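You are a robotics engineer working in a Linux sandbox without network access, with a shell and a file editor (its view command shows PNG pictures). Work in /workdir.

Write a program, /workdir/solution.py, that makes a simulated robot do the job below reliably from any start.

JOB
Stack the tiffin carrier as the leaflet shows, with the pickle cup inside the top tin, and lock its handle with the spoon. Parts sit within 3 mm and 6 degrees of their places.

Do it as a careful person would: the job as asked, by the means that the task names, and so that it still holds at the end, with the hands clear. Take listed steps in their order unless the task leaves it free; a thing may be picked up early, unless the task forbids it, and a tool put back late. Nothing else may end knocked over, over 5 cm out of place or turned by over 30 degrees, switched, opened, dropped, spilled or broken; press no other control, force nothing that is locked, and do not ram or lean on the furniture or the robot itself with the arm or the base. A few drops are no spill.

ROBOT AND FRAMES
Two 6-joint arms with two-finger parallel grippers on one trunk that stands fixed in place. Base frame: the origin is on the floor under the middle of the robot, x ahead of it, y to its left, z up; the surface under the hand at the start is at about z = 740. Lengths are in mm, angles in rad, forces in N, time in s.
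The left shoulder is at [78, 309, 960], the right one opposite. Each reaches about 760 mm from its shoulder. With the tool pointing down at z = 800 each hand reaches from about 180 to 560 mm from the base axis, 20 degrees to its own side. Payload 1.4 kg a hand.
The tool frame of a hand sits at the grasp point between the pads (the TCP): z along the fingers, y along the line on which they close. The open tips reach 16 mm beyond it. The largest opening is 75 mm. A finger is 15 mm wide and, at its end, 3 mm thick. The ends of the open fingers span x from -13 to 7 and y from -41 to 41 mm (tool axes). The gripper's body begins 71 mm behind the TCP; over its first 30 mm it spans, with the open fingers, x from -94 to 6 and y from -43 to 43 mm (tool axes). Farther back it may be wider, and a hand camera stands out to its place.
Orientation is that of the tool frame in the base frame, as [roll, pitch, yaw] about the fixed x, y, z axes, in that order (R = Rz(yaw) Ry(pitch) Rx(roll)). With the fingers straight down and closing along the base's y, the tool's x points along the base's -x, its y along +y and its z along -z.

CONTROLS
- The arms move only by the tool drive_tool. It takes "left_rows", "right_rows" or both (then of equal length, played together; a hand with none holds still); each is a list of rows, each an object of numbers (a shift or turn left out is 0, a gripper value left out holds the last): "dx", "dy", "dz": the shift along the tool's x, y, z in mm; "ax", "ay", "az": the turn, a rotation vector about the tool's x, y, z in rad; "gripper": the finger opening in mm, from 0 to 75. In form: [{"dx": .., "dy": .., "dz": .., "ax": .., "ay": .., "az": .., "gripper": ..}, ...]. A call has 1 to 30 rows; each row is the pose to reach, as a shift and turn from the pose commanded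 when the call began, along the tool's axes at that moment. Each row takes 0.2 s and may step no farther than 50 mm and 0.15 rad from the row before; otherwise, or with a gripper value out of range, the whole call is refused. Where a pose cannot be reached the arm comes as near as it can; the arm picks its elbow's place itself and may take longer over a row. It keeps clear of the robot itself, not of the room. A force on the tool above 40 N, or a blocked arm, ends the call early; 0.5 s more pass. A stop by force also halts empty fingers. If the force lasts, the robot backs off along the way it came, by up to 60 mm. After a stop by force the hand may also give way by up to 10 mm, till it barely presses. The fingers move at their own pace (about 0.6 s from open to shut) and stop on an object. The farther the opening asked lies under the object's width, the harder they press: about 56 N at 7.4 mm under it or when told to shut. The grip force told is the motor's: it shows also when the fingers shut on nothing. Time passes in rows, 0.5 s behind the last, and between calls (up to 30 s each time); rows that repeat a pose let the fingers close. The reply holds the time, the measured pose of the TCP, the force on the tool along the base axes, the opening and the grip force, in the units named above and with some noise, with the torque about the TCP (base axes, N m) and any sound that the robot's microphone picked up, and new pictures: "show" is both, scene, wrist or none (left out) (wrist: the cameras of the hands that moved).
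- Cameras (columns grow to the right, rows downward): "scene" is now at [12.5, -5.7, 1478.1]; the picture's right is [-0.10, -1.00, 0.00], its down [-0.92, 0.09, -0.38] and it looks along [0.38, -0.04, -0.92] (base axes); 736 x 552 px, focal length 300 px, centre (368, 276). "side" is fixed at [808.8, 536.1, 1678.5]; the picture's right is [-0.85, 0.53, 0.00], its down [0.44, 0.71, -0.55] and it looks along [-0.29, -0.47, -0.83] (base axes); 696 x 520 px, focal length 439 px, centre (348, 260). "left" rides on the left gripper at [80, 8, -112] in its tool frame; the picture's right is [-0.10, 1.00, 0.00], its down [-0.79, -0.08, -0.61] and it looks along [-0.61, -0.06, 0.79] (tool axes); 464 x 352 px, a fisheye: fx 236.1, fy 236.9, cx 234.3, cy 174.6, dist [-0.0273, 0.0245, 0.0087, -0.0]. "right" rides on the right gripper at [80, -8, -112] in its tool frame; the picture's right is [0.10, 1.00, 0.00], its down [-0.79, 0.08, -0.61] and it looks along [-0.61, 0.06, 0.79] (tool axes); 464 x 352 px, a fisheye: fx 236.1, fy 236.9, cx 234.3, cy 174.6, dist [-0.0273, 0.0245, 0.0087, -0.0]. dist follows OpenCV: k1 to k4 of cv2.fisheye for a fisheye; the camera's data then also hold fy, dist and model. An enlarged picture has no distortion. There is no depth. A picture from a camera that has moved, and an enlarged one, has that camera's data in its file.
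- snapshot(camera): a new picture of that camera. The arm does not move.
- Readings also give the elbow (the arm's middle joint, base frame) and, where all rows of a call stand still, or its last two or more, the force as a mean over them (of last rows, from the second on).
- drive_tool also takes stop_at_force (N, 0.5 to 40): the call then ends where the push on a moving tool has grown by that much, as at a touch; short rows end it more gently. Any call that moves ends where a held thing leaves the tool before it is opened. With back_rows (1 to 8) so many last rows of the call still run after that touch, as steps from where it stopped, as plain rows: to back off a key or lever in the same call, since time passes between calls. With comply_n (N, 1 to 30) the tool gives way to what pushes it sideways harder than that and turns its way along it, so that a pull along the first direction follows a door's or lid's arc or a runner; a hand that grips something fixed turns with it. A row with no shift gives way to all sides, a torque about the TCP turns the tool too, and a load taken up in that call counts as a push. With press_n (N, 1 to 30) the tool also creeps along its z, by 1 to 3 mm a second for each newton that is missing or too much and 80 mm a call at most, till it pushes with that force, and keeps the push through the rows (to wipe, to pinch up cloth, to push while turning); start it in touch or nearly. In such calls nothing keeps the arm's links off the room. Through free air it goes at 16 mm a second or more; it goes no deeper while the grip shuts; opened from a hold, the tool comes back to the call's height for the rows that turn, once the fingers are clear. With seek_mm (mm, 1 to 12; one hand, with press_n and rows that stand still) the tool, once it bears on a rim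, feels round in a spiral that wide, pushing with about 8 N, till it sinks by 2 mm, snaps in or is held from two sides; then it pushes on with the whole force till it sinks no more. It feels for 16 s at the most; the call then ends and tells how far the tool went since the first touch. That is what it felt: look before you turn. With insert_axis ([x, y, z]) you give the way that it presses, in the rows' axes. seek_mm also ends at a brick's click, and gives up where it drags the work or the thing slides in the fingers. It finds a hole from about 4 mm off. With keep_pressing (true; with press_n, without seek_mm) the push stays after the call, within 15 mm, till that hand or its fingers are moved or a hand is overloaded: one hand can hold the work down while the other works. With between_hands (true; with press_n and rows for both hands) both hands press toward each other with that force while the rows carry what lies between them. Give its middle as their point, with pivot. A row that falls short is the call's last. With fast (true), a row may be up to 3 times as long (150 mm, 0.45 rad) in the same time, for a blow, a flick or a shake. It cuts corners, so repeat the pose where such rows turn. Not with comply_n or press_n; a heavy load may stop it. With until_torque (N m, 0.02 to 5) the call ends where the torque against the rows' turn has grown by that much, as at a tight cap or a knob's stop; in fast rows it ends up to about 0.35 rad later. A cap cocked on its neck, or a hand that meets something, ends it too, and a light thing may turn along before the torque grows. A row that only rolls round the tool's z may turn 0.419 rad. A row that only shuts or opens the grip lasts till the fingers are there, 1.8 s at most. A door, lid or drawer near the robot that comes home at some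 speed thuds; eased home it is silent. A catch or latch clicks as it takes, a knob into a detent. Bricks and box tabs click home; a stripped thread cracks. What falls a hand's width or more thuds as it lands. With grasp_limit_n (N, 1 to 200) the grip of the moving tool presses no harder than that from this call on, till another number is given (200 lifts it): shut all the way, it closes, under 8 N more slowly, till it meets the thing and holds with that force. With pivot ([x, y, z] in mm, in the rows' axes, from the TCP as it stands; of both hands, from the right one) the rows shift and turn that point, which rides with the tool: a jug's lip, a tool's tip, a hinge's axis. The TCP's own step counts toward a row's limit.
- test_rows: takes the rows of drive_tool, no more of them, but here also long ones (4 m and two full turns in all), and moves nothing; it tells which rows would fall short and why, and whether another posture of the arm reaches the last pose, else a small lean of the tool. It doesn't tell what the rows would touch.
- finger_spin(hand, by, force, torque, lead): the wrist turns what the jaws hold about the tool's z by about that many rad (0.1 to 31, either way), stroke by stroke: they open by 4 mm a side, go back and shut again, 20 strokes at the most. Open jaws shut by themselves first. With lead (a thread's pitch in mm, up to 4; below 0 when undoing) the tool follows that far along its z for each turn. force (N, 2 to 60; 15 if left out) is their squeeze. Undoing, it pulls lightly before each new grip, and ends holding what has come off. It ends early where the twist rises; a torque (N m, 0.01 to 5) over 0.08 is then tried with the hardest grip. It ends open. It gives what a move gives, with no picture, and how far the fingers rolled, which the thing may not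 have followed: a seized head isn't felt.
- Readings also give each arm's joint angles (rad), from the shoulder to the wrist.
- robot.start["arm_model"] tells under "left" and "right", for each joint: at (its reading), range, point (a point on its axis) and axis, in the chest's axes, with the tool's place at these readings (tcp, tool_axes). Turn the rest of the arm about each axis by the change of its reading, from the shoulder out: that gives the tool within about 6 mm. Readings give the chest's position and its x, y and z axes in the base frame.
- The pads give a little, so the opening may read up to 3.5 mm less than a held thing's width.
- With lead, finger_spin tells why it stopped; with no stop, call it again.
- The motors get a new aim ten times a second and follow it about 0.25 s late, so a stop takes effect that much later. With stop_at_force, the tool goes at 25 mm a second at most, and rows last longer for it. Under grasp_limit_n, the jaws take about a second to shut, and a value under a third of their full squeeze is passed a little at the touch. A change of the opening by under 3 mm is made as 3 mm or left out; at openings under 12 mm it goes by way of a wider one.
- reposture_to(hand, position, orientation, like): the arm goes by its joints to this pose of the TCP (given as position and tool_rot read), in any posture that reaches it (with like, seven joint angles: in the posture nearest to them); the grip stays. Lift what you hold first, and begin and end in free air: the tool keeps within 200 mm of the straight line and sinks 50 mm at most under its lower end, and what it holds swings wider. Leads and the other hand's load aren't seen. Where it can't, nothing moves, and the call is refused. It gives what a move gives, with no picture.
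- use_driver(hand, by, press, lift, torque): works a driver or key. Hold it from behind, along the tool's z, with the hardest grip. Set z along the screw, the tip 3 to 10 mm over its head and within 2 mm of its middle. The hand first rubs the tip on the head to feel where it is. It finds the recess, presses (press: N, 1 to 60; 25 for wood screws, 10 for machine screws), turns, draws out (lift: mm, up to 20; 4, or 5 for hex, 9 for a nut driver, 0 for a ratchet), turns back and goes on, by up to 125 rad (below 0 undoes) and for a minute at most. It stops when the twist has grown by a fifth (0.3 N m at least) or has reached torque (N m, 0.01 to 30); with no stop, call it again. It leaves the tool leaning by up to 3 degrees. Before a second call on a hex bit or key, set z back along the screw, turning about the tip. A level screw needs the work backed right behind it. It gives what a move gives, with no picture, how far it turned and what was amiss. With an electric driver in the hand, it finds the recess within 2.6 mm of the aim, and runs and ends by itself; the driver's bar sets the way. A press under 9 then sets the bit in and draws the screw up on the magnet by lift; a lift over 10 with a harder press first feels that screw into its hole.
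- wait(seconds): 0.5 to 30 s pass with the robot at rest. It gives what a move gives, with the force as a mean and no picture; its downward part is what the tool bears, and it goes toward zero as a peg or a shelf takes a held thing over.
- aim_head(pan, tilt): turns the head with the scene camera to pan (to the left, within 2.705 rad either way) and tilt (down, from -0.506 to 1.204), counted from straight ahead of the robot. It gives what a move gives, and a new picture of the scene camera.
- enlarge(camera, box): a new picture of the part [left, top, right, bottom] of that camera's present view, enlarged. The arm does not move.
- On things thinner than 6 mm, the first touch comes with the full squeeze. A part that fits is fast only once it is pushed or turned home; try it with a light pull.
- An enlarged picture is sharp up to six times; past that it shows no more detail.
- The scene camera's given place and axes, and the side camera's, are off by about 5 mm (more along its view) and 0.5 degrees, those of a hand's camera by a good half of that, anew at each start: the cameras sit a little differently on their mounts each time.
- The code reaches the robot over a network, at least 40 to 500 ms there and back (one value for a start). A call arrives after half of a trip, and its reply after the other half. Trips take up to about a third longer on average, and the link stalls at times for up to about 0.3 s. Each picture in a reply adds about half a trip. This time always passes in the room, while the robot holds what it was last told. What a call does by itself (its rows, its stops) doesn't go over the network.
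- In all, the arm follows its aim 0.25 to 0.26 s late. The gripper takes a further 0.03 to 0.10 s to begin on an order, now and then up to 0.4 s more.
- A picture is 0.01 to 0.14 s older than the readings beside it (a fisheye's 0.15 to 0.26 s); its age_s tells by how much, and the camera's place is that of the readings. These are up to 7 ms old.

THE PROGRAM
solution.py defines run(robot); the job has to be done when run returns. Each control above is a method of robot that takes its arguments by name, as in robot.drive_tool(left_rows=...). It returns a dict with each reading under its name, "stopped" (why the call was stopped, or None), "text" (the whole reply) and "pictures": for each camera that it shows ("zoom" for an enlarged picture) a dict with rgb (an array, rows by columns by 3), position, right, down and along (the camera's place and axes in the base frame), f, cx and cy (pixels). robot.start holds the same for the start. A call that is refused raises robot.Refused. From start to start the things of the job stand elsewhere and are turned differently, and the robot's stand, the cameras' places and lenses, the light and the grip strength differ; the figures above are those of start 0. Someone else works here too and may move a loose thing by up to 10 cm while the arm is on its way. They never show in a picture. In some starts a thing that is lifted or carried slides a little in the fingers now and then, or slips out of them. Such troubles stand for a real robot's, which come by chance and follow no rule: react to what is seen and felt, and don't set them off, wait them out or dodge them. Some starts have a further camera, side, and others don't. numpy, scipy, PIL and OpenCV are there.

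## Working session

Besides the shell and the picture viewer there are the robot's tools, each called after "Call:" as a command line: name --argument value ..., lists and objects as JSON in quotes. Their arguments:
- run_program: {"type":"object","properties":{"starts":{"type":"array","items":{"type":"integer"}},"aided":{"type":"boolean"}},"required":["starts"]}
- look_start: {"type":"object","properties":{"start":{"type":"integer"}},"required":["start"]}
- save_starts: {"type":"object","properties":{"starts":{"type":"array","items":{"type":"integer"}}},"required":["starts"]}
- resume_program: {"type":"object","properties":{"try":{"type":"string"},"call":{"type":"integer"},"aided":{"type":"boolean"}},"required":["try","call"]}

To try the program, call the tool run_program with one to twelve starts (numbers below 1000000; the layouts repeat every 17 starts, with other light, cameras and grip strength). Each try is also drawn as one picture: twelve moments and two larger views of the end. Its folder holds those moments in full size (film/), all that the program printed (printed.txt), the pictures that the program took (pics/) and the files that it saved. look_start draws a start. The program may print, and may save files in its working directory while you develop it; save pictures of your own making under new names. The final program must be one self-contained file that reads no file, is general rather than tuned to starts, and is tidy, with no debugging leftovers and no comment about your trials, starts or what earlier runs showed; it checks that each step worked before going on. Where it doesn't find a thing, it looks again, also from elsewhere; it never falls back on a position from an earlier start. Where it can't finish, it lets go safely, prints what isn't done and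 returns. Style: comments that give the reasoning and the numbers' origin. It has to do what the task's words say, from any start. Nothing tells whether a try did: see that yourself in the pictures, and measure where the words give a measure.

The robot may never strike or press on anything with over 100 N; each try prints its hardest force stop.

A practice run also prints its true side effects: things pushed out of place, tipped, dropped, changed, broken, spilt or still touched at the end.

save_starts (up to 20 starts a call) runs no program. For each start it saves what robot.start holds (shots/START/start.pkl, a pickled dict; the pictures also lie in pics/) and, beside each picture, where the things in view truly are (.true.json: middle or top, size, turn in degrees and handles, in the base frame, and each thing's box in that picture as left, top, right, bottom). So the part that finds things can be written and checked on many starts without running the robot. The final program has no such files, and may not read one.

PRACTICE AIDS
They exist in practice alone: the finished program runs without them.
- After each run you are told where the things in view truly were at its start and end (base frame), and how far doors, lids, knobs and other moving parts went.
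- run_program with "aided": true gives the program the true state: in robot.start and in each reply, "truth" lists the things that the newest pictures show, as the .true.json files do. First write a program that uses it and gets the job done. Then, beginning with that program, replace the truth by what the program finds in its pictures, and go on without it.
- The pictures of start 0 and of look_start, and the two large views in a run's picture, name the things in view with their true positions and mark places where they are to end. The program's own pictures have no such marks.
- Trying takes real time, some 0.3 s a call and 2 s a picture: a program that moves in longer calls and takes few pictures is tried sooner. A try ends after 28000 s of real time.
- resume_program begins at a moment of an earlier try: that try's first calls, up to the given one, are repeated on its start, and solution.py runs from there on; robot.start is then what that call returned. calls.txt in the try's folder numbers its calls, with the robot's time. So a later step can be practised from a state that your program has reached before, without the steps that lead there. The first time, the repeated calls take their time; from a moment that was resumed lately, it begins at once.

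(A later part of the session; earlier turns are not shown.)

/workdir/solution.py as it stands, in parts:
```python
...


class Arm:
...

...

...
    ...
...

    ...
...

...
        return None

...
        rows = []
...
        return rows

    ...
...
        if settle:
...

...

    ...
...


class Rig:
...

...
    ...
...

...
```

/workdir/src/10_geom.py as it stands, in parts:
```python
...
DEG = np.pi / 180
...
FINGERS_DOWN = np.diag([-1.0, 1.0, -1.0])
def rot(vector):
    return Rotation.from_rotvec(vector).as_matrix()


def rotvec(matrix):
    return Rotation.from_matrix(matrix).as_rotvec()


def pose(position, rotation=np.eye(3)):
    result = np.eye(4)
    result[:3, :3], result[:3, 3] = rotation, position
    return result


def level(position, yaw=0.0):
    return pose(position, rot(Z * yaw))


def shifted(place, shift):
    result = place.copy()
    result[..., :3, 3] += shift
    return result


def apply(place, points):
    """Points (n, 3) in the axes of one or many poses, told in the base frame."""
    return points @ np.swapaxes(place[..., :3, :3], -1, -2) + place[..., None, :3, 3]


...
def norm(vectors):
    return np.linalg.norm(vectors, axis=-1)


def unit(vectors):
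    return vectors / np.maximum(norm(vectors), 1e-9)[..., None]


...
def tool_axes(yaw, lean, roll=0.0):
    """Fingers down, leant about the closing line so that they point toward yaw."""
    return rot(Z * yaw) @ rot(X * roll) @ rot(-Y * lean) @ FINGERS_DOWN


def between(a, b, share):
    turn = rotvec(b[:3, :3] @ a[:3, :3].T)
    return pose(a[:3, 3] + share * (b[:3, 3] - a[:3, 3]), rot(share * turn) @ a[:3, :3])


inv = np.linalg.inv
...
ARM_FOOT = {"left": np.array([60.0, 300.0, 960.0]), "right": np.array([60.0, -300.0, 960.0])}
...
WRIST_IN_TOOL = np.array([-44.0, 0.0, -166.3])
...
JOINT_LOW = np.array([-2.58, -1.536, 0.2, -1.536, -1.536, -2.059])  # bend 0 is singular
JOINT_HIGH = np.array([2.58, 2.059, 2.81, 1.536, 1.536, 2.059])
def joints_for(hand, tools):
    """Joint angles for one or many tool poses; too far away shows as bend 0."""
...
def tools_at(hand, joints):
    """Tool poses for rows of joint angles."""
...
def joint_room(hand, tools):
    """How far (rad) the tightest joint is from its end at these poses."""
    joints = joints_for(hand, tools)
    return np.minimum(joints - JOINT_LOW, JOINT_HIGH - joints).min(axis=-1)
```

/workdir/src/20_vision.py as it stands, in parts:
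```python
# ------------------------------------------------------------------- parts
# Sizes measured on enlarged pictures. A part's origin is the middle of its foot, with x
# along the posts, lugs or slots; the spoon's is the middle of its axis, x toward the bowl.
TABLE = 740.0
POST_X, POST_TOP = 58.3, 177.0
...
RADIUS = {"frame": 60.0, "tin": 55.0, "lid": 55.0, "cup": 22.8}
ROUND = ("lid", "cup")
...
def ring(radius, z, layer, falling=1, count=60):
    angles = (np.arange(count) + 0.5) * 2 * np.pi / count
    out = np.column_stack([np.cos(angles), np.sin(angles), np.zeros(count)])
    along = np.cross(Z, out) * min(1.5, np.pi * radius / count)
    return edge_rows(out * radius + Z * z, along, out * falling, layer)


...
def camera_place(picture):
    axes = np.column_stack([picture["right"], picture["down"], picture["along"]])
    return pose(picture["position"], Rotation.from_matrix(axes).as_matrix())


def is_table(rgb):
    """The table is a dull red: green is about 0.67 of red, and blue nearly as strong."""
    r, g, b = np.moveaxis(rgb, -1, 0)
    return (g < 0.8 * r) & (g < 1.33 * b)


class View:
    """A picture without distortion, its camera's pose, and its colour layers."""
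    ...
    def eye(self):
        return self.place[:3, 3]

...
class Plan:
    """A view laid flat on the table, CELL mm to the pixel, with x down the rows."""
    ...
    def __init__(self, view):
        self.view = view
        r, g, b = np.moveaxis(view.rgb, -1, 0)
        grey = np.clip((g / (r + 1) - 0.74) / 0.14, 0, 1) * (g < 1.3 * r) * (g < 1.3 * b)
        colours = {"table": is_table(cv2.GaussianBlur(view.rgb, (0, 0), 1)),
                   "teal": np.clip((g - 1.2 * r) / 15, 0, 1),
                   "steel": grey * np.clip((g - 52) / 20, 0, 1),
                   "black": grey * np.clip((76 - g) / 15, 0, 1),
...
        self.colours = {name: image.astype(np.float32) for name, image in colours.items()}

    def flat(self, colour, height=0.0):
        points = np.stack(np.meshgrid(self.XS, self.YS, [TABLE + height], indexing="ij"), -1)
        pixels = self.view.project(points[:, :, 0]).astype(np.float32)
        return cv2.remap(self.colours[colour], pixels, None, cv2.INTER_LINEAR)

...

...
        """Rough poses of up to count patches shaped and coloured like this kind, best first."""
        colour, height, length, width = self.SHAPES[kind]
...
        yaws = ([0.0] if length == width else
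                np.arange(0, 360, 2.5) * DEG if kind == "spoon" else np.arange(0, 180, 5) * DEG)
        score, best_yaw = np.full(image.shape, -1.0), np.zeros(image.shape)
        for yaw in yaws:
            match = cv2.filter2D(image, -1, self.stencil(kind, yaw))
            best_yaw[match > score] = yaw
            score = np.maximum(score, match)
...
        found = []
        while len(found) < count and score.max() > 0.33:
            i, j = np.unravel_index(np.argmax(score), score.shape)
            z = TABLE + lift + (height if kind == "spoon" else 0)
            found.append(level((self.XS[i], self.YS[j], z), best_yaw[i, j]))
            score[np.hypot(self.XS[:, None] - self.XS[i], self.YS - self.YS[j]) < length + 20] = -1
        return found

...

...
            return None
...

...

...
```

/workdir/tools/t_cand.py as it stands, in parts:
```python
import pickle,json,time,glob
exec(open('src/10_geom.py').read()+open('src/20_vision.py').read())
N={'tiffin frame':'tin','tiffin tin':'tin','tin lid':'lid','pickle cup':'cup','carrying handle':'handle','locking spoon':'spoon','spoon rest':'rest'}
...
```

```bash
cd /workdir; python3 - <<'EOF'
s=open('src/20_vision.py').read()
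s=s.replace('''HEIGHT = {"frame": 8.0, "tin": 48.0, "lid": 20.0, "cup": 23.0, "handle": 46.0,
          "spoon": 7.0, "rest": 24.0}''','''HEIGHT = {"frame": 8.0, "tin": 48.0, "lid": 20.0, "cup": 23.0, "handle": 46.0, "spoon": 7.0}''')
s=s.replace('''              "rest": ("tan", 12, 49, 21), "spoon"''','''              "spoon"''')
s=s.replace('''                   "tan": (g > 1.33 * b) & (g > 0.6 * r) & (g < 0.9 * r) & (r > 60)}''','''                   "light": ~is_table(view.rgb) & (r > 70)}''')
s=s.replace('''    def candidates(self, kind, count):''','''    def candidates(self, kind, count, lift=0.0):''')
s=s.replace('''        image = self.flat(colour, height)
''','''        image = self.flat(colour, height + lift)
''')
s=s.replace('''        found = []
        while''','''        # Parts have table round them; patches on the leaflet, the walls and the arms don't.
        side = 2 * int((length + 45) / self.CELL) + 1
        score *= np.minimum(cv2.blur(self.flat("table", height + lift), (side, side)) / 0.3, 1)
        found = []
        while''')
s=s.replace("z = TABLE + (height if","z = TABLE + lift + (height if")
s=s.rstrip('\n')+'''

    def patches(self, mask, least_area):
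        """Bounds (x from, x to, y from, y to) of the connected patches of a flat mask."""
        _, _, stats, _ = cv2.connectedComponentsWithStats(mask.astype(np.uint8))
        return [(self.XS[i], self.XS[i + rows - 1], self.YS[j], self.YS[j + columns - 1])
                for j, i, columns, rows, area in stats[1:] if area * self.CELL**2 > least_area]

    def table_bounds(self):
        table = cv2.morphologyEx(self.flat("table"), cv2.MORPH_OPEN, np.ones((5, 5))) > 0.5
        bounds = np.array(self.patches(table, 1500)).reshape(-1, 4)
        if not len(bounds):
            return None
        return bounds[:, 0].min(), bounds[:, 1].max(), bounds[:, 2].min(), bounds[:, 3].max()

    def tall_things(self, table):
        """Bounds of light patches far larger than any part, such as the leaflet or a carton."""
        light = cv2.morphologyEx(self.flat("light"), cv2.MORPH_OPEN, np.ones((3, 3)))
        solid = 1 - self.flat("table")
        solid[(self.XS < 400) | (self.XS > table[1] - 15)] = 0
        solid[:, (self.YS < table[2] + 15) | (self.YS > table[3] - 15)] = 0
        side = 2 * int(62 / self.CELL) + 1
        solid = cv2.morphologyEx(solid, cv2.MORPH_OPEN, np.ones((side, side))) > 0.3
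        return self.patches(solid & (cv2.blur(light, (side, side)) > 0.15), 10000)

    def free_radius(self):
        """For each cell, how far it is to anything that isn't bare table."""
        table = cv2.medianBlur((self.flat("table") > 0.5).astype(np.uint8), 3)
        return cv2.distanceTransform(table, cv2.DIST_L2, 5) * self.CELL

'''
open('src/20_vision.py','w').write(s)
EOF
cat > src/30_plan.py <<'EOF'

# ---------------------------------------------------------------- planning
# The gripper's shape, in tool axes, is from the task's figures and from side views: a
# finger is a triangle with a 12 mm tip at z = 16, upright on its +x side and slanting on
# the other, and it thickens from 3 mm at the tip to 26 mm at its root.


def finger_section(z):
    """A finger's least x and its thickness at this z."""
    return (np.interp(z, (-64, -50, -31, 16), (-94, -90, -50, -7)),
            np.interp(z, (-55, -12, 16), (26, 8, 3)))


def corners(middle, half):
    return np.add(middle, np.multiply(half, list(itertools.product((-1, 1), repeat=3))))


def drum(radius, low, high, middle=(0, 0, 0)):
    return np.vstack([ring(radius, z, 0, count=20)[:, :3] for z in (low, high)]) + middle


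def gripper_balls(opening):
    """Spheres (x, y, z, radius) that fill the gripper and its camera."""
    balls = []
    for z in (13, 6, -2, -11, -21, -32, -44, -56):
        back, thickness = finger_section(z)
        radius = max(thickness / 2, 3)
        for x in np.linspace(back + radius, 5 - radius, int((5 - back) / (1.2 * radius + 5)) + 1):
            balls += [(x, s * (opening + thickness) / 2, z, radius) for s in (-1, 1)]
    balls += [(x, y, -79, 14) for x in np.linspace(-83, -5, 6) for y in (-30, -10, 10, 30)]
    balls += [(-44, 0, z, 32) for z in (-110, -135, -166)]
    balls += [(x, 0, -124, 11) for x in range(-5, 75, 14)] + [(89, 0, -124, 25)]
    return np.array(balls, float)


def gripper_bodies(opening, fingers_only=False):
    """Convex bodies, 2 mm oversize, that cover the gripper in a picture."""
    bodies = []
    for s, levels in itertools.product((-1, 1), ((18, -12), (-12, -31), (-31, -50, -66))):
        bodies.append(np.array([(x, s * y, z) for z in levels
                                for x in (finger_section(z)[0] - 2, 7)
                                for y in (opening / 2 - 1, opening / 2 + 2 + finger_section(z)[1])]))
    bodies.append(corners((-44, 0, -79), (52, 46, 15)))
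    if not fingers_only:
        bodies += [drum(33, -200, -90, (-44, 0, 0)), corners((30, 0, -124), (50, 13, 8)),
                   corners((89, 0, -124), (20, 24, 20))]
    return bodies


def part_body(kind):
    """Points whose hull holds the part."""
    if kind == "handle":
        return np.vstack([corners((0, 0, 1.5), (71, 14, 1.5)), corners((0, 0, 23), (9, 32, 23))])
    if kind == "spoon":
        return np.vstack([corners((0, 0, 0), (100, 2.5, 2.5)), corners((79, 0, -2), (15, 14, 3))])
    body = drum(RADIUS[kind], 0, HEIGHT[kind])
    if kind == "tin":
        return np.vstack([body, corners((0, 0, 36), (64, 11, 7))])
    if kind == "frame":
        return np.vstack([body, corners((0, 0, POST_TOP), (60, 7, 0))])
    return body


def part_balls(kind):
    if kind == "spoon":
        return np.array([(x, 0, 0, 12 if x > 60 else 4) for x in np.linspace(-96, 88, 12)])
    if kind == "handle":
        return np.array([(x, y, 5, 6) for x in np.linspace(-66, 66, 9) for y in (-9, 9)]
                        + [(0, y, z, 10) for y in (-24, 24) for z in (10, 36)])
    points = [drum(RADIUS[kind] - 6, 7, max(HEIGHT[kind] - 7, 7)), [(0, 0, 7)]]
    if kind == "tin":
        points.append(corners((0, 0, 36), (58, 5, 0))[::2])
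    if kind == "frame":
        points.append([(x, 0, z) for x in (-POST_X, POST_X) for z in range(30, 180, 20)])
    return np.pad(np.vstack(points), ((0, 0), (0, 1)), constant_values=7.0)


def moved_balls(place, balls):
    return np.column_stack([apply(place, balls[:, :3]), balls[:, 3]])


class Solid:
    """An obstacle: a box, or with a bore an upright tube (bore 0: a cylinder)."""

    def __init__(self, place, middle, half, bore=None):
        self.place, self.half, self.bore = place @ pose(middle), np.array(half, float), bore

    def distance(self, points):
        local = np.abs((points - self.place[:3, 3]) @ self.place[:3, :3])
        if self.bore is None:
            beyond = local - self.half
        else:
            radius = np.hypot(local[..., 0], local[..., 1])
            wall = np.maximum(radius - self.half[0], self.bore - radius)
            beyond = np.stack([wall, local[..., 2] - self.half[2]], axis=-1)
        return norm(np.maximum(beyond, 0)) + np.minimum(beyond.max(axis=-1), 0)


def block(x0, x1, y0, y1, z0, z1):
    low, high = np.array([x0, y0, z0]), np.array([x1, y1, z1])
    return Solid(np.eye(4), (low + high) / 2, (high - low) / 2)


def part_solids(kind, place):
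    if kind == "handle":
        return [Solid(place, (0, 0, 1.5), (71, 14, 1.5)), Solid(place, (0, 0, 23), (9, 32, 23))]
    if kind == "spoon":
        return [Solid(place, (0, 0, -8), (100, 20, 14))]  # with the rest under it
    radius, half = RADIUS[kind], HEIGHT[kind] / 2
    solids = [Solid(place, Z * half, (radius, radius, half), 53 if kind == "tin" else 0)]
    for s in (-1, 1):
        if kind == "tin":
            solids.append(Solid(place, (59 * s, 0, 36), (5, 11, 7)))
        if kind == "frame":
            solids.append(Solid(place, (POST_X * s, 0, POST_TOP / 2), (1.5, 7, POST_TOP / 2)))
    return solids


# The robot's mounting plate, head column and arm feet, from the head camera's pictures.
ROBOT = [block(-80, 154, -440, 440, 785, 854), Solid(np.eye(4), (0, 0, 1200), (50, 50, 400), 0)]
ROBOT += [Solid(np.eye(4), foot, (50, 50, 120), 0) for foot in ARM_FOOT.values()]


def clearance(tools, balls, solids):
    """Least gap, up to 60 mm, between the balls and the obstacles at each tool pose."""
    points, radii = apply(tools, balls[:, :3]), balls[:, 3]
    # Fingertips and held parts may come right down to the table; larger balls may not.
    gaps = (points[..., 2] - radii - TABLE + np.where(radii < 13, 25, 0)).min(axis=1)
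    middles = points.mean(axis=1)
    extent = (norm(balls[:, :3] - balls[:, :3].mean(axis=0)) + radii).max()
    for solid in solids:
        near = solid.distance(middles) < extent + 60
        if near.any():
            gaps[near] = np.minimum(gaps[near], (solid.distance(points[near]) - radii).min(axis=1))
    return np.minimum(gaps, 60)


class Grasp:
    """The tool's pose in a part's axes, the width that it grips, and the opening round it."""

    def __init__(self, point, depth, yaw, lean, width, opening, cost=0.0, roll=0.0):
        """The fingers' lowest corner lies depth under the point, their overlap centred on it."""
        axes = tool_axes(yaw, lean, roll)
        down, ahead = np.array([np.sin(lean), 0, np.cos(lean)]), np.array(
            [np.cos(lean), 0, -np.sin(lean)])
        outline = np.array([(5, 0, -64), (5, 0, 16), (-7, 0, 16), (-50, 0, -31)], float)
        rise = (outline[1] - outline) @ down
        middle = (np.interp(depth, rise[1::-1], outline[1::-1] @ ahead)
                  + np.interp(depth, rise[1:], outline[1:] @ ahead)) / 2
        self.pad = middle * ahead + (outline[1] @ down - depth) * down
        self.tool = pose(point - axes @ self.pad, axes)
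        self.up = -down  # the way out, in tool axes
        self.width, self.opening, self.cost = width, opening, cost


def grasps_of(kind):
    """Ways to hold a part, each with a cost; a strong lean is for reach only."""
    def leans(*degrees, best=15):
        return [(d * DEG, ((d - best) / 22) ** 2) for d in degrees]

    grasps = []
    if kind == "tin":  # by the wall, clear of the lugs
        for angle, side, way, (lean, cost) in itertools.product(
                np.arange(50, 131, 10) * DEG, (-1, 1), (-1, 1), leans(0, 10, 20, 30, 40, 50)):
            point = np.array([54 * np.cos(angle), 54 * side * np.sin(angle), 41])
            grasps.append(Grasp(point, 15, side * angle + way * np.pi / 2, lean, 3.2, 22, cost))
    elif kind == "frame":  # by a post, under its window
        for side, way, (lean, cost) in itertools.product(
                (-1, 1), (-1, 1), leans(0, 10, 20, 30, 40, 50)):
            grasps.append(Grasp(np.array([POST_X * side, 0, 150]), 16, way * np.pi / 2, lean,
                                2.7, 24, cost))
    elif kind == "lid":  # by the knob
        for yaw, (lean, cost) in itertools.product(
                np.arange(0, 360, 15) * DEG, leans(0, 10, 20, 30, 38, best=0)):
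            grasps.append(Grasp(Z * 10.5, 5.5, yaw, lean, 18.4, 36, cost))
    elif kind == "cup":  # across
        for yaw, (lean, cost) in itertools.product(
                np.arange(0, 360, 15) * DEG, leans(0, 10, 20, 30, 38)):
            grasps.append(Grasp(Z * 19, 8, yaw, lean, 44.5, 60, cost))
    elif kind == "handle":  # by the top of the arch, across it or from end to end
        for way, (lean, cost) in itertools.product((-1, 1), leans(0, 10, 20, 30, 40, best=10)):
            for y in (-14, 0, 14):
                grasps.append(Grasp(np.array([0, y, 40]), 9, way * np.pi / 2, lean, 17.5, 38,
                                    cost + abs(y) / 40))
            grasps.append(Grasp(Z * 39, 8, (way + 1) * np.pi / 2, lean, 63.5, 75, cost + 2))
    else:  # the spoon, by the neck or mid-shank; rolled where the robot's plate is in the way
        for (x, yaw, extra), roll, (lean, cost) in itertools.product(
                ((51.5, np.pi, 0), (10, np.pi, 1), (10, 0, 1)), np.arange(-45, 46, 7.5),
                leans(0, 15, 30, 38, best=30)):
            grasps.append(Grasp(X * x, 5, yaw, lean, 4.5, 16,
                                cost + extra + (roll / 25) ** 2, roll * DEG))
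    return grasps


GRASPS = {kind: grasps_of(kind) for kind in HEIGHT}
LEAST_ROOM, LEAST_GAP = 0.14, 6.0  # rad to a joint's end, mm to an obstacle


def strain(hand, sweeps, balls, solids, straight=0.2):
    """Cost of each of many short moves (moves, poses, 4, 4); infinite where one can't be made.

    The tool is up to 6 degrees from where it reads, so joints need room left to correct that;
    straight is the elbow bend that counts as the end of the reach.
    """
    room = np.minimum(joint_room(hand, sweeps),
                      joints_for(hand, sweeps)[..., 2] - straight).min(axis=1)
    cost = np.full(len(sweeps), np.inf)
    able = room > LEAST_ROOM
    if able.any():
        gap = clearance(sweeps[able].reshape(-1, 4, 4), balls, solids)
        gap = gap.reshape(able.sum(), -1).min(axis=1)
        cost[able] = np.where(gap > LEAST_GAP, 3 * np.exp((LEAST_ROOM - room[able]) / 0.09)
                              + 4 * np.exp((LEAST_GAP - np.maximum(gap, 0)) / 6), np.inf)
    return cost


def grasp_strain(hand, grasps, place, solids, rise, straight=0.2):
    """Cost of each grasp for going straight down on a part at this place from rise above it."""
    cost = np.full(len(grasps), np.inf)
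    for opening in {g.opening for g in grasps}:
        chosen = [i for i, g in enumerate(grasps) if g.opening == opening]
        sweeps = np.array([[grasps[i].tool @ pose(grasps[i].up * share * rise)
                            for share in (0, 0.3, 0.65, 1)] for i in chosen])
        cost[chosen] = strain(hand, place @ sweeps, gripper_balls(opening), solids, straight)
    return cost


def swung(hand, a, b, count):
    """Poses from a to b that swing round the arm's foot, which keeps them in its reach."""
    ends = []
    for tool in (a, b):
        wrist = apply(tool, WRIST_IN_TOOL[None])[0] - ARM_FOOT[hand]
        swing = np.arctan2(wrist[1], wrist[0])
        angles = Rotation.from_matrix(rot(-Z * swing) @ tool[:3, :3] @ FINGERS_DOWN).as_euler("ZXY")
        ends.append([swing, norm(wrist[:2]), wrist[2], *angles])
    swing, out, up, yaw, roll, pitch = np.linspace(*ends, count).T
    axes = Rotation.from_euler("ZXY", np.c_[yaw + swing, roll, pitch]).as_matrix() @ FINGERS_DOWN
    tools = np.tile(np.eye(4), (count, 1, 1))
    tools[:, :3, :3] = axes
    tools[:, :3, 3] = (ARM_FOOT[hand] + np.c_[out * np.cos(swing), out * np.sin(swing), up]
                       - axes @ WRIST_IN_TOOL)
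    return tools


def effort(tools):
    """Running length of a chain of poses, a radian counting as 300 mm."""
    turns = rotvec(tools[1:, :3, :3] @ np.swapaxes(tools[:-1, :3, :3], 1, 2))
    steps = np.maximum(norm(np.diff(tools[:, :3, 3], axis=0)), 300 * norm(turns))
    return np.r_[0, np.cumsum(steps)]


def route(hand, start, goal, balls, solids):
    """A chain of poses from start to goal, raised and drawn in where it must be, or None."""
    def leg(a, b):
        return swung(hand, a, b, int(effort(swung(hand, a, b, 5))[-1] / 12) + 2)

    def detours(end):
        inward = unit((ARM_FOOT[hand] - end[:3, 3]) * [1, 1, 0])
        rises = {0} | {z - end[2, 3] for z in (860, 920, 975, 1010) if z > end[2, 3]}
        ways = [leg(end, shifted(end, Z * up + inward * back))
                for up in sorted(rises) for back in (0, 60, 130, 220, -60)]
        gap = min(clearance(end[None], balls, solids)[0], 20) - 4
        return [way for way in ways if joint_room(hand, way).min() > room
                and clearance(way, balls, solids).min() > gap]

    room = min(joint_room(hand, np.array([start, goal])).min() - 0.02, 0.05)
    pairs = sorted(itertools.product(detours(start), detours(goal)),
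                   key=lambda p: sum(norm(a[:3, 3] - b[:3, 3]) for a, b in (
                       (start, p[0][-1]), (p[0][-1], p[1][-1]), (p[1][-1], goal))))
    best, best_gap = None, 8.0
    for leaving, arriving in pairs:
        middle = leg(leaving[-1], arriving[-1])
        if joint_room(hand, middle).min() > room:
            gap = clearance(middle, balls, solids).min()
            if gap > best_gap:
                best, best_gap = np.concatenate([leaving, middle, arriving[::-1]]), gap + 1
            if gap > 26:  # covers the arm's sag and the cameras' error together
                break
    return best

EOF
cat > src/40_arm.py <<'EOF'

# ------------------------------------------------------------------- robot


class Setback(Exception):
    """A step didn't go as planned; the job looks again and tries anew."""


class Arm:
    """One arm: turns poses into rows, and lands where it should in spite of joint friction."""

    # Friction leaves each joint anywhere in a dead band round its aim. A swing that dies
    # away through that band centres them all, to about 0.4 mm at the tool. The elbow swings
    # against the shoulder so that the tool itself barely moves.
    SWINGS = np.r_[np.repeat([1.4, -1.2, 1.0, -0.8, 0.6], 2), 0]
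    SWING_SIGNS = np.array([1, 1, -1, 1, 1, 1])

    def __init__(self, rig, hand):
        self.rig, self.hand = rig, hand
        self.aim = self.tool  # the commanded pose, from which rows count
        self.sag = np.zeros(6)  # aim less reading, by joint, with the friction centred
        self.dead_band = np.full(6, 0.005)
        self.lens_shift = np.zeros(3)  # where the camera truly sits, from its told place

    @property
    def tool(self):
        reply = self.rig.reply
        return pose(reply[self.hand + "_position"],
                    Rotation.from_euler("xyz", reply[self.hand + "_tool_rot"]).as_matrix())

    @property
    def opening(self):
        return self.rig.reply[self.hand + "_opening"]

    def play(self, tools, opening=None, **options):
        """Runs through poses, a row each; returns why it ended early, or None."""
        for first in range(0, len(tools), 30):
            batch = np.array(tools[first:first + 30])
            rows = [dict(zip(("dx", "dy", "dz", "ax", "ay", "az"),
                             np.r_[step[:3, 3], rotvec(step[:3, :3])].tolist()))
                    for step in inv(self.aim) @ batch]
            if opening is not None:
                rows[0]["gripper"] = float(opening)
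            reply = self.rig.robot.drive_tool(**{self.hand + "_rows": rows}, **options)
            self.rig.reply, self.aim = reply, batch[-1]
            if reply["stopped"] or "out of reach" in reply["text"]:
                self.aim = self.tool
                return reply["stopped"] or "out of reach"
        return None

    def paced(self, chain, stride):
        """Rows along a chain of poses, stride mm apart at most, starting and ending gently."""
        along = effort(chain)
        count = int(np.ceil(along[-1] / stride))
        steps = np.ones(count + 1) if count < 2 else np.r_[0.4, np.ones(count - 1), 0.55, 0.25]
        rows = []
        for length in np.cumsum(steps) / steps.sum() * along[-1]:
            index = np.interp(length, along, np.arange(len(chain)))
            low = min(int(index), len(chain) - 2)
            rows.append(between(chain[low], chain[low + 1], index - low))
        return rows

    def aims_for(self, tools):
        joints = np.clip(joints_for(self.hand, tools) + self.sag, JOINT_LOW, JOINT_HIGH)
        return tools_at(self.hand, joints)

    def follow(self, chain, stride, opening=None, settle=False, touching=False, **options):
        """Moves so that the readings follow the chain; returns why it ended early, or None."""
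        rows = self.paced(np.concatenate([self.aim[None], self.aims_for(chain)]), stride)
        joints = joints_for(self.hand, rows[-1])
        if settle:
            swings = joints + np.outer(self.SWINGS, self.dead_band * self.SWING_SIGNS)
            rows += list(tools_at(self.hand, np.clip(swings, JOINT_LOW, JOINT_HIGH)))
        stopped = self.play(rows, opening, **options)
        if settle and not stopped and not touching:
            self.sag += 0.7 * (joints - joints_for(self.hand, self.tool) - self.sag)
        return stopped

    def glide(self, target, stride=15, **options):
        """A straight move, which by default ends with the friction centred."""
        return self.follow(target[None], stride, **{"settle": True, **options})

    def grip(self, opening, **options):
        return self.play([self.aim] * 3, opening, **options)

    def measure_dead_band(self):
        """Comes up to the present aim from either side and sees how far each joint lags."""
        joints, stops = joints_for(self.hand, self.aim), []
        for side in (1, -1):
            offsets = np.outer([0.035, 0.035, 0.02, 0.01, 0.004, 0], side * self.SWING_SIGNS)
            self.play(tools_at(self.hand, joints + offsets))
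            stops.append(joints_for(self.hand, self.tool))
        self.dead_band = np.clip(np.abs(stops[0] - stops[1]) / 2, 0.002, 0.025)


class Rig:
    """The robot: its arms, its last readings, and enlarged views from its cameras."""

    def __init__(self, robot):
        self.robot, self.reply = robot, robot.start
        self.arms = {hand: Arm(self, hand) for hand in ARM_FOOT}
        self.lenses = dict(robot.start["pictures"])
        self.mounts = {hand: inv(arm.tool) @ camera_place(self.lenses[hand])
                       for hand, arm in self.arms.items()}
        self.head_fix = np.eye(4)  # from the head camera's told pose to its true one

    def overview(self):
        picture = self.lenses["scene"] = self.robot.snapshot(camera="scene")["pictures"]["scene"]
        return View(picture, camera_place(picture) @ self.head_fix)

    def camera(self, name):
        if name == "scene":
            return camera_place(self.lenses[name]) @ self.head_fix
        return self.arms[name].tool @ self.mounts[name]

    def enlarged(self, name, points, margin):
        """A view that holds the points with margin mm round them."""
        lens = self.lenses[name]
        local = apply(inv(self.camera(name)), points)
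        local = (local[:, None] + margin * np.array([X, -X, Y, -Y])).reshape(-1, 3)
        if name == "scene":
            offsets = local[:, :2] / local[:, 2:]
        else:  # the fisheye's radius grows with the angle, to within a percent
            offsets = unit(local[:, :2]) * np.arctan2(norm(local[:, :2]), local[:, 2])[:, None]
        pixels = offsets * lens["f"] + [lens["cx"], lens["cy"]]
        size = np.array(lens["rgb"].shape[1::-1])
        # Undone, the fisheye's outermost columns would swamp the rest of the picture.
        border = np.array([0 if name == "scene" else 30, 0])
        low = np.clip(pixels.min(axis=0), border, size - border - 40)
        high = np.clip(pixels.max(axis=0), low + 40, size - border)
        picture = self.robot.enlarge(camera=name, box=np.r_[low, high].tolist())["pictures"]["zoom"]
        place = camera_place(picture)
        if name == "scene":
            return View(picture, place @ self.head_fix)
        arm = self.arms[name]
        return View(picture, shifted(place, arm.tool[:3, :3] @ arm.lens_shift))

EOF
cat > exp/e7.py <<'EOF'
import pickle,time,re
np.set_printoptions(precision=1,suppress=True,linewidth=170)
N={'tiffin frame':'frame','tiffin tin':'tin','tin lid':'lid','pickle cup':'cup','carrying handle':'handle','locking spoon':'spoon'}
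def run(robot):
    rig=Rig(robot);pl=Plan(rig.overview());tb=pl.table_bounds();out={'views':[]}
    for h,arm in rig.arms.items():
        s=1 if h=='left' else -1
        a=s*np.arcsin(np.clip((abs(tb[3 if s>0 else 2])-335)/304,0.2,0.9))
        T=pose(ARM_FOOT[h]+[200*np.cos(a),200*np.sin(a),30],tool_axes(a,0))
        arm.measure_dead_band();print(h,arm.dead_band*1000)
        v=rig.enlarged(h,apply(arm.tool,corners((0,0,-10),(5,55,26))),6);out[h]=(v.rgb.astype(np.float16),v.f,v.centre,inv(arm.tool)@v.place,arm.opening)
        arm.follow(swung(h,arm.tool,T,20),40)
    pl=Plan(rig.overview());print(np.array(tb),np.array(pl.table_bounds()),np.array(pl.tall_things(pl.table_bounds())).tolist())
    for t in robot.start['truth']:
        k=N.get(t['name'])
        if k:
            P=level((*t['centre'][:2],761 if k=='spoon' else 740),t['yaw']*DEG)
            v=rig.enlarged('scene',apply(P,part_body(k)),35);out['views'].append((k,P))
    pickle.dump(out,open('out.pkl','wb'))
    if abs(robot.start['truth'][0]['centre'][0]-434)<1:
      arm=rig.arms['right'];arm.follow(swung('right',arm.tool,pose([340,-160,990],tool_axes(1,.3)),20),40,opening=16)
      arm.measure_dead_band();print(arm.dead_band*1000)
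      for yaw,lean,roll,z,y in [(90,30,0,772,-100),(90,30,15,772,-100),(90,30,22,772,-100),(90,30,30,770,-100),(90,30,45,768,-100),(90,30,30,770,160),(90,0,15,772,-100),(90,0,30,770,-100),(0,10,0,790,-60),(0,20,0,790,-60),(0,0,0,760,-200),(0,0,0,760,-300),(60,0,0,760,-300),(60,20,0,760,-300)]:
        xs=np.arange(300,155,-5.)
        P=np.array([pose([340,y,950],tool_axes(yaw*DEG,lean*DEG,roll*DEG))]+[pose([x,y,z],tool_axes(yaw*DEG,lean*DEG,roll*DEG)) for x in xs])
        rows=[dict(zip(['dx','dy','dz','ax','ay','az'],map(float,[*D[:3,3],*rotvec(D[:3,:3])]))) for D in inv(arm.aim)@P]
        t=robot.test_rows(right_rows=rows)['text']
        m=re.search(r'\(row (\d+): ([^;]*)',t);c=clearance(P,gripper_balls(16),ROBOT)
        print(yaw,lean,roll,z,y,(xs[int(m[1])-2].item(),m[2][-12:],c[int(m[1])-2:int(m[1])]) if m else (t,c.min()))
EOF
cat src/10_geom.py src/20_vision.py src/30_plan.py src/40_arm.py exp/e7.py > solution.py
```

```text
(no output)
```

Call:
run_program --starts '[0,1,19,20,22,23,8,26,29,32]' --aided true

```text
start 0: the program ran to its end; ended at 16 s after 20 calls; force stops 0; side effects: none; picture: runs/010_start0/film.png
truly, at the start (base frame, mm): tiffin frame middle [605.0, 5.0, 829.0], turned -32.0 degrees; tiffin tin middle [590.0, 187.0, 764.0], turned -99.0 degrees; tin lid middle [439.0, 205.0, 750.0], turned -80.0 degrees; tiffin tin middle [725.0, -180.0, 764.0], turned -38.0 degrees; tin lid middle [436.0, -238.0, 750.0], turned -95.0 degrees; tiffin tin middle [599.0, 427.0, 764.0], turned 172.0 degrees; tin lid middle [520.0, -423.0, 750.0], turned 80.0 degrees; pickle cup middle [429.0, 440.0, 752.0], turned -163.0 degrees; carrying handle middle [434.0, -26.0, 763.0], turned -111.0 degrees; locking spoon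 middle [313.0, 73.0, 761.0], turned -101.0 degrees; spoon rest middle [315.0, 78.0, 752.0], turned -101.0 degrees
truly, at the end (base frame, mm): tiffin frame middle [605.0, 5.0, 829.0], turned -32.0 degrees; tiffin tin middle [590.0, 187.0, 764.0], turned -99.0 degrees; tin lid middle [439.0, 205.0, 750.0], turned -80.0 degrees; tiffin tin middle [725.0, -180.0, 764.0], turned -38.0 degrees; tin lid middle [436.0, -238.0, 750.0], turned -95.0 degrees; tiffin tin middle [599.0, 427.0, 764.0], turned 172.0 degrees; tin lid middle [520.0, -423.0, 750.0], turned 80.0 degrees; pickle cup middle [429.0, 440.0, 752.0], turned -163.0 degrees; carrying handle middle [434.0, -26.0, 763.0], turned -111.0 degrees; locking spoon middle [313.0, 73.0, 761.0], turned -101.0 degrees
left [ 2.8 13.3 11.2  6.4  6.7  7.8]
right [4.4 7.8 7.4 5.8 3.3 2.7]
[ 237.  978. -640.  704.] [ 237.  981. -679.  707.] [[717.0, 966.0, 98.0, 572.0]]

start 1: the program ran to its end; ended at 23 s after 20 calls; force stops 0; side effects: none; picture: runs/010_start1/film.png
truly, at the start (base frame, mm): tiffin frame middle [471.0, 62.0, 829.0], turned 19.0 degrees; tiffin tin middle [494.0, 285.0, 764.0], turned -44.0 degrees; tin lid middle [318.0, 217.0, 750.0], turned -90.0 degrees; tiffin tin middle [563.0, -114.0, 764.0], turned -89.0 degrees; tin lid middle [279.0, -187.0, 750.0], turned -120.0 degrees; tiffin tin middle [476.0, 460.0, 764.0], turned -176.0 degrees; tin lid middle [561.0, -388.0, 750.0], turned -158.0 degrees; pickle cup middle [251.0, 406.0, 752.0], turned 146.0 degrees; carrying handle middle [336.0, 70.0, 763.0], turned -99.0 degrees; locking spoon middle [207.0, 123.0, 761.0], turned -98.0 degrees; spoon rest middle [208.0, 129.0, 752.0], turned -98.0 degrees
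truly, at the end (base frame, mm): tiffin frame middle [471.0, 62.0, 829.0], turned 19.0 degrees; tiffin tin middle [494.0, 285.0, 764.0], turned -44.0 degrees; tin lid middle [318.0, 217.0, 750.0], turned -90.0 degrees; tiffin tin middle [563.0, -114.0, 764.0], turned -89.0 degrees; tin lid middle [279.0, -187.0, 750.0], turned -120.0 degrees; tiffin tin middle [476.0, 460.0, 764.0], turned -176.0 degrees; tin lid middle [561.0, -388.0, 750.0], turned -158.0 degrees; pickle cup middle [251.0, 406.0, 752.0], turned 146.0 degrees; carrying handle middle [336.0, 70.0, 763.0], turned -99.0 degrees; locking spoon middle [207.0, 123.0, 761.0], turned -98.0 degrees; spoon rest middle [208.0, 129.0, 752.0], turned -98.0 degrees
left [3.  8.2 7.7 4.9 7.  6.5]
right [3.8 9.9 8.7 7.5 2.9 2.3]
[ 177.  861. -628.  764.] [ 141.  867. -628.  764.] [[636.0, 852.0, 59.0, 524.0], [693.0, 852.0, -580.0, -352.0]]

start 19: the program ran to its end; ended at 17 s after 20 calls; force stops 0; side effects: none; picture: runs/010_start19/film.png
truly, at the start (base frame, mm): tiffin frame middle [471.0, 187.0, 829.0], turned 94.0 degrees; tiffin tin middle [488.0, 340.0, 764.0], turned -166.0 degrees; tin lid middle [285.0, 404.0, 750.0], turned -176.0 degrees; tiffin tin middle [490.0, -44.0, 764.0], turned 91.0 degrees; tin lid middle [317.0, -123.0, 750.0], turned 77.0 degrees; tiffin tin middle [351.0, 601.0, 764.0], turned -117.0 degrees; tin lid middle [477.0, -307.0, 750.0], turned -64.0 degrees; pickle cup middle [479.0, 509.0, 752.0], turned -89.0 degrees; carrying handle middle [334.0, 115.0, 763.0], turned -89.0 degrees; locking spoon middle [262.0, 136.0, 761.0], turned -90.0 degrees; spoon rest middle [262.0, 141.0, 752.0], turned -90.0 degrees
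truly, at the end (base frame, mm): tiffin frame middle [471.0, 187.0, 829.0], turned 94.0 degrees; tiffin tin middle [488.0, 340.0, 764.0], turned -166.0 degrees; tin lid middle [285.0, 404.0, 750.0], turned -176.0 degrees; tiffin tin middle [490.0, -44.0, 764.0], turned 91.0 degrees; tin lid middle [317.0, -123.0, 750.0], turned 77.0 degrees; tiffin tin middle [351.0, 601.0, 764.0], turned -117.0 degrees; tin lid middle [477.0, -307.0, 750.0], turned -64.0 degrees; pickle cup middle [479.0, 509.0, 752.0], turned -89.0 degrees; carrying handle middle [334.0, 115.0, 763.0], turned -89.0 degrees; locking spoon middle [262.0, 136.0, 761.0], turned -90.0 degrees; spoon rest middle [262.0, 141.0, 752.0], turned -90.0 degrees
left [2.  6.6 6.2 5.1 6.  6.6]
right [ 2.  12.   9.   3.   6.2  6.8]
[ 183.  933. -547.  737.] [ 177.  933. -547.  872.] [[687.0, 918.0, 143.0, 632.0]]

start 20: the program ran to its end; ended at 17 s after 20 calls; force stops 0; side effects: none; picture: runs/010_start20/film.png
truly, at the start (base frame, mm): tiffin frame middle [517.0, 80.0, 829.0], turned 7.0 degrees; tiffin tin middle [523.0, 293.0, 764.0], turned -115.0 degrees; tin lid middle [345.0, 227.0, 750.0], turned 165.0 degrees; tiffin tin middle [655.0, -92.0, 764.0], turned 170.0 degrees; tin lid middle [423.0, -92.0, 750.0], turned 45.0 degrees; tiffin tin middle [466.0, 494.0, 764.0], turned 69.0 degrees; tin lid middle [422.0, -283.0, 750.0], turned 75.0 degrees; pickle cup middle [293.0, 452.0, 752.0], turned -162.0 degrees; carrying handle middle [335.0, 70.0, 763.0], turned -90.0 degrees; locking spoon middle [244.0, 38.0, 761.0], turned -95.0 degrees; spoon rest middle [245.0, 43.0, 752.0], turned -95.0 degrees
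truly, at the end (base frame, mm): tiffin frame middle [517.0, 80.0, 829.0], turned 7.0 degrees; tiffin tin middle [523.0, 293.0, 764.0], turned -115.0 degrees; tin lid middle [345.0, 227.0, 750.0], turned 165.0 degrees; tiffin tin middle [655.0, -92.0, 764.0], turned 170.0 degrees; tin lid middle [423.0, -92.0, 750.0], turned 45.0 degrees; tiffin tin middle [466.0, 494.0, 764.0], turned 69.0 degrees; tin lid middle [422.0, -283.0, 750.0], turned 75.0 degrees; pickle cup middle [293.0, 452.0, 752.0], turned -162.0 degrees; carrying handle middle [335.0, 70.0, 763.0], turned -90.0 degrees; locking spoon middle [244.0, 38.0, 761.0], turned -95.0 degrees
left [2.3 7.2 5.4 3.6 3.7 3.8]
right [2.  7.7 5.6 3.4 7.5 7.6]
[ 180.  918. -625.  773.] [ 177.  918. -628.  773.] [[693.0, 903.0, 134.0, 596.0], [765.0, 903.0, -577.0, -349.0]]

start 22: the program ran to its end; ended at 20 s after 20 calls; force stops 0; side effects: none; picture: runs/010_start22/film.png
truly, at the start (base frame, mm): tiffin frame middle [522.0, 108.0, 829.0], turned -101.0 degrees; tiffin tin middle [587.0, 333.0, 764.0], turned 153.0 degrees; tin lid middle [420.0, 285.0, 750.0], turned -90.0 degrees; tiffin tin middle [684.0, -93.0, 764.0], turned 90.0 degrees; tin lid middle [485.0, -57.0, 750.0], turned -151.0 degrees; tiffin tin middle [566.0, 505.0, 764.0], turned -86.0 degrees; tin lid middle [401.0, -255.0, 750.0], turned 44.0 degrees; pickle cup middle [317.0, 375.0, 752.0], turned 167.0 degrees; carrying handle middle [392.0, 121.0, 763.0], turned 81.0 degrees; locking spoon middle [292.0, 59.0, 761.0], turned -93.0 degrees; spoon rest middle [293.0, 64.0, 752.0], turned -93.0 degrees
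truly, at the end (base frame, mm): tiffin frame middle [522.0, 108.0, 829.0], turned -101.0 degrees; tiffin tin middle [587.0, 333.0, 764.0], turned 153.0 degrees; tin lid middle [420.0, 285.0, 750.0], turned -90.0 degrees; tiffin tin middle [684.0, -93.0, 764.0], turned 90.0 degrees; tin lid middle [485.0, -57.0, 750.0], turned -151.0 degrees; tiffin tin middle [566.0, 505.0, 764.0], turned -86.0 degrees; tin lid middle [401.0, -255.0, 750.0], turned 44.0 degrees; pickle cup middle [317.0, 375.0, 752.0], turned 167.0 degrees; carrying handle middle [392.0, 121.0, 763.0], turned 81.0 degrees; locking spoon middle [292.0, 59.0, 761.0], turned -93.0 degrees
left [ 3.8 11.4 10.4  5.9  6.7  6.3]
right [ 5.2 12.3  9.7  7.1  6.3  6.3]
[ 237.  981. -586.  809.] [ 234.  981. -589.  812.] [[741.0, 966.0, 119.0, 584.0]]

start 23: the program ran to its end; ended at 15 s after 20 calls; force stops 0; side effects: none; picture: runs/010_start23/film.png
truly, at the start (base frame, mm): tiffin frame middle [423.0, -32.0, 829.0], turned 78.0 degrees; tiffin tin middle [474.0, 192.0, 764.0], turned -100.0 degrees; tin lid middle [333.0, 181.0, 750.0], turned -94.0 degrees; tiffin tin middle [544.0, -266.0, 764.0], turned 83.0 degrees; tin lid middle [401.0, -226.0, 750.0], turned -80.0 degrees; tiffin tin middle [432.0, 379.0, 764.0], turned -48.0 degrees; tin lid middle [348.0, -405.0, 750.0], turned -61.0 degrees; pickle cup middle [570.0, -124.0, 752.0], turned 121.0 degrees; carrying handle middle [295.0, -47.0, 763.0], turned -98.0 degrees; locking spoon middle [196.0, 1.0, 761.0], turned -105.0 degrees; spoon rest middle [198.0, 6.0, 752.0], turned -105.0 degrees
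truly, at the end (base frame, mm): tiffin frame middle [423.0, -32.0, 829.0], turned 78.0 degrees; tiffin tin middle [474.0, 192.0, 764.0], turned -100.0 degrees; tin lid middle [333.0, 181.0, 750.0], turned -94.0 degrees; tiffin tin middle [544.0, -266.0, 764.0], turned 83.0 degrees; tin lid middle [401.0, -226.0, 750.0], turned -80.0 degrees; tiffin tin middle [432.0, 379.0, 764.0], turned -48.0 degrees; tin lid middle [348.0, -405.0, 750.0], turned -61.0 degrees; pickle cup middle [570.0, -124.0, 752.0], turned 121.0 degrees; carrying handle middle [295.0, -47.0, 763.0], turned -98.0 degrees; locking spoon middle [196.0, 1.0, 761.0], turned -105.0 degrees
left [ 2.3 12.1 10.3  5.8  5.5  6.3]
right [ 2.  11.   9.2  7.   6.2  6.2]
[ 192.  882. -745.  650.] [ 153.  882. -745.  650.] [[597.0, 867.0, -73.0, 410.0], [708.0, 867.0, -709.0, -475.0]]

start 8: the program ran to its end; ended at 23 s after 37 calls; force stops 0; side effects: none; picture: runs/010_start8/film.png
truly, at the start (base frame, mm): tiffin frame middle [434.0, 162.0, 829.0], turned 177.0 degrees; tiffin tin middle [532.0, 370.0, 764.0], turned -74.0 degrees; tin lid middle [354.0, 348.0, 750.0], turned 49.0 degrees; tiffin tin middle [540.0, -25.0, 764.0], turned 90.0 degrees; tin lid middle [305.0, 3.0, 750.0], turned -83.0 degrees; tiffin tin middle [513.0, 593.0, 764.0], turned 115.0 degrees; tin lid middle [466.0, -208.0, 750.0], turned 125.0 degrees; pickle cup middle [342.0, 532.0, 752.0], turned -148.0 degrees; carrying handle middle [285.0, 165.0, 763.0], turned -116.0 degrees; locking spoon middle [181.0, 210.0, 761.0], turned -90.0 degrees; spoon rest middle [181.0, 215.0, 752.0], turned -90.0 degrees
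truly, at the end (base frame, mm): tiffin frame middle [434.0, 162.0, 829.0], turned 177.0 degrees; tiffin tin middle [532.0, 370.0, 764.0], turned -74.0 degrees; tin lid middle [354.0, 348.0, 750.0], turned 49.0 degrees; tiffin tin middle [540.0, -25.0, 764.0], turned 90.0 degrees; tin lid middle [305.0, 3.0, 750.0], turned -83.0 degrees; tiffin tin middle [513.0, 593.0, 764.0], turned 115.0 degrees; tin lid middle [466.0, -208.0, 750.0], turned 125.0 degrees; pickle cup middle [342.0, 532.0, 752.0], turned -148.0 degrees; carrying handle middle [285.0, 165.0, 763.0], turned -116.0 degrees; locking spoon middle [181.0, 210.0, 761.0], turned -90.0 degrees; spoon rest middle [181.0, 215.0, 752.0], turned -90.0 degrees
left [6.2 9.  7.8 5.  5.2 4.4]
right [3.7 6.  2.  3.5 5.  5.9]
[ 171.  867. -517.  863.] [ 150.  870. -526.  863.] [[624.0, 855.0, 245.0, 737.0]]
[2.8 7.5 6.3 6.3 5.9 5.2]
90 30 0 772 -100 (195.0, "robot's body", array([ 2., -3.]))
90 30 15 772 -100 (180.0, "robot's body", array([6.4, 1.4]))
90 30 22 772 -100 (175.0, "robot's body", array([10.8,  5.8]))
90 30 30 770 -100 (170.0, "robot's body", array([11.3,  6.3]))
90 30 45 768 -100 (160.0, 'he shoulder)', array([], dtype=float64))
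90 30 30 770 160 (160.0, 'he shoulder)', array([], dtype=float64))
90 0 15 772 -100 (180.0, "robot's body", array([8.6, 3.6]))
90 0 30 770 -100 (160.0, 'he shoulder)', array([], dtype=float64))
0 10 0 790 -60 (175.0, "robot's body", array([8.6, 5.1]))
0 20 0 790 -60 (255.0, "robot's body", array([-2.9, -2.9]))
0 0 0 760 -200 (185.0, "robot's body", array([5., 5.]))
0 0 0 760 -300 (200.0, "robot's body", array([-19., -24.]))
60 0 0 760 -300 (190.0, "robot's body", array([ 3.5, -1.5]))
60 20 0 760 -300 (225.0, "robot's body", array([-12., -17.]))

start 26: the program ran to its end; ended at 19 s after 20 calls; force stops 0; side effects: none; picture: runs/010_start26/film.png
truly, at the start (base frame, mm): tiffin frame middle [399.0, 119.0, 829.0], turned -96.0 degrees; tiffin tin middle [462.0, 293.0, 764.0], turned -53.0 degrees; tin lid middle [234.0, 314.0, 750.0], turned 11.0 degrees; tiffin tin middle [645.0, 57.0, 764.0], turned -18.0 degrees; tin lid middle [341.0, -62.0, 750.0], turned -128.0 degrees; tiffin tin middle [416.0, 520.0, 764.0], turned -148.0 degrees; tin lid middle [633.0, -159.0, 750.0], turned 180.0 degrees; pickle cup middle [253.0, 439.0, 752.0], turned 28.0 degrees; carrying handle middle [281.0, 127.0, 763.0], turned -90.0 degrees; locking spoon middle [209.0, 99.0, 761.0], turned -94.0 degrees; spoon rest middle [210.0, 104.0, 752.0], turned -94.0 degrees; leaflet middle [686.0, 453.0, 873.0], turned -93.0 degrees
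truly, at the end (base frame, mm): tiffin frame middle [399.0, 119.0, 829.0], turned -96.0 degrees; tiffin tin middle [462.0, 293.0, 764.0], turned -53.0 degrees; tin lid middle [234.0, 314.0, 750.0], turned 11.0 degrees; tiffin tin middle [645.0, 57.0, 764.0], turned -18.0 degrees; tin lid middle [341.0, -62.0, 750.0], turned -128.0 degrees; tiffin tin middle [416.0, 520.0, 764.0], turned -148.0 degrees; tin lid middle [633.0, -159.0, 750.0], turned 180.0 degrees; pickle cup middle [253.0, 439.0, 752.0], turned 28.0 degrees; carrying handle middle [281.0, 127.0, 763.0], turned -90.0 degrees; locking spoon middle [209.0, 99.0, 761.0], turned -94.0 degrees; spoon rest middle [210.0, 104.0, 752.0], turned -94.0 degrees
left [5.2 8.8 5.7 2.  5.2 2.4]
right [2.5 7.6 2.5 2.5 4.4 6. ]
[ 135.  885. -586.  818.] [ 150.  885. -589.  824.] [[591.0, 870.0, 242.0, 767.0]]

start 29: the program ran to its end; ended at 18 s after 20 calls; force stops 0; side effects: none; picture: runs/010_start29/film.png
truly, at the start (base frame, mm): tiffin frame middle [429.0, 139.0, 829.0], turned -138.0 degrees; tiffin tin middle [440.0, 395.0, 764.0], turned -100.0 degrees; tin lid middle [276.0, 513.0, 750.0], turned -131.0 degrees; tiffin tin middle [621.0, 35.0, 764.0], turned -163.0 degrees; tin lid middle [283.0, -151.0, 750.0], turned -150.0 degrees; tiffin tin middle [457.0, 602.0, 764.0], turned -140.0 degrees; tin lid middle [529.0, -197.0, 750.0], turned -171.0 degrees; pickle cup middle [263.0, 370.0, 752.0], turned -13.0 degrees; carrying handle middle [281.0, 167.0, 763.0], turned -87.0 degrees; locking spoon middle [202.0, 190.0, 761.0], turned -98.0 degrees; spoon rest middle [203.0, 195.0, 752.0], turned -98.0 degrees; leaflet middle [706.0, 419.0, 873.0], turned -81.0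 degrees
truly, at the end (base frame, mm): tiffin frame middle [429.0, 139.0, 829.0], turned -138.0 degrees; tiffin tin middle [440.0, 395.0, 764.0], turned -100.0 degrees; tin lid middle [276.0, 513.0, 750.0], turned -131.0 degrees; tiffin tin middle [621.0, 35.0, 764.0], turned -163.0 degrees; tin lid middle [283.0, -151.0, 750.0], turned -150.0 degrees; tiffin tin middle [457.0, 602.0, 764.0], turned -140.0 degrees; tin lid middle [529.0, -197.0, 750.0], turned -171.0 degrees; pickle cup middle [263.0, 370.0, 752.0], turned -13.0 degrees; carrying handle middle [281.0, 167.0, 763.0], turned -87.0 degrees; locking spoon middle [202.0, 190.0, 761.0], turned -98.0 degrees; spoon rest middle [203.0, 195.0, 752.0], turned -98.0 degrees
left [4.  9.8 6.3 3.9 5.6 4.6]
right [ 3.9 13.7 10.2  8.1  6.   7.2]
[ 144.  870. -520.  860.] [ 168.  870. -520.  863.] [[594.0, 855.0, 212.0, 716.0]]

start 32: the program ran to its end; ended at 23 s after 20 calls; force stops 0; side effects: none; picture: runs/010_start32/film.png
truly, at the start (base frame, mm): tiffin frame middle [504.0, 44.0, 829.0], turned 86.0 degrees; tiffin tin middle [472.0, 220.0, 764.0], turned 95.0 degrees; tin lid middle [227.0, 248.0, 750.0], turned -89.0 degrees; tiffin tin middle [561.0, -105.0, 764.0], turned 2.0 degrees; tin lid middle [313.0, -162.0, 750.0], turned 0.0 degrees; tiffin tin middle [420.0, 388.0, 764.0], turned -32.0 degrees; tin lid middle [542.0, -285.0, 750.0], turned 19.0 degrees; pickle cup middle [292.0, 356.0, 752.0], turned -19.0 degrees; carrying handle middle [349.0, 114.0, 763.0], turned -94.0 degrees; locking spoon middle [203.0, 42.0, 761.0], turned -113.0 degrees; spoon rest middle [205.0, 47.0, 752.0], turned -113.0 degrees
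truly, at the end (base frame, mm): tiffin frame middle [504.0, 44.0, 829.0], turned 86.0 degrees; tiffin tin middle [472.0, 220.0, 764.0], turned 95.0 degrees; tin lid middle [227.0, 248.0, 750.0], turned -89.0 degrees; tiffin tin middle [561.0, -105.0, 764.0], turned 2.0 degrees; tin lid middle [313.0, -162.0, 750.0], turned 0.0 degrees; tiffin tin middle [420.0, 388.0, 764.0], turned -32.0 degrees; tin lid middle [542.0, -285.0, 750.0], turned 19.0 degrees; pickle cup middle [292.0, 356.0, 752.0], turned -19.0 degrees; carrying handle middle [349.0, 114.0, 763.0], turned -94.0 degrees; locking spoon middle [203.0, 42.0, 761.0], turned -113.0 degrees
left [ 5.  12.3  8.5  6.6  6.2  6.1]
right [2.  9.4 7.7 4.  8.4 9.1]
[ 138.  885. -631.  773.] [ 153.  885. -631.  779.] [[603.0, 870.0, 161.0, 668.0]]
```

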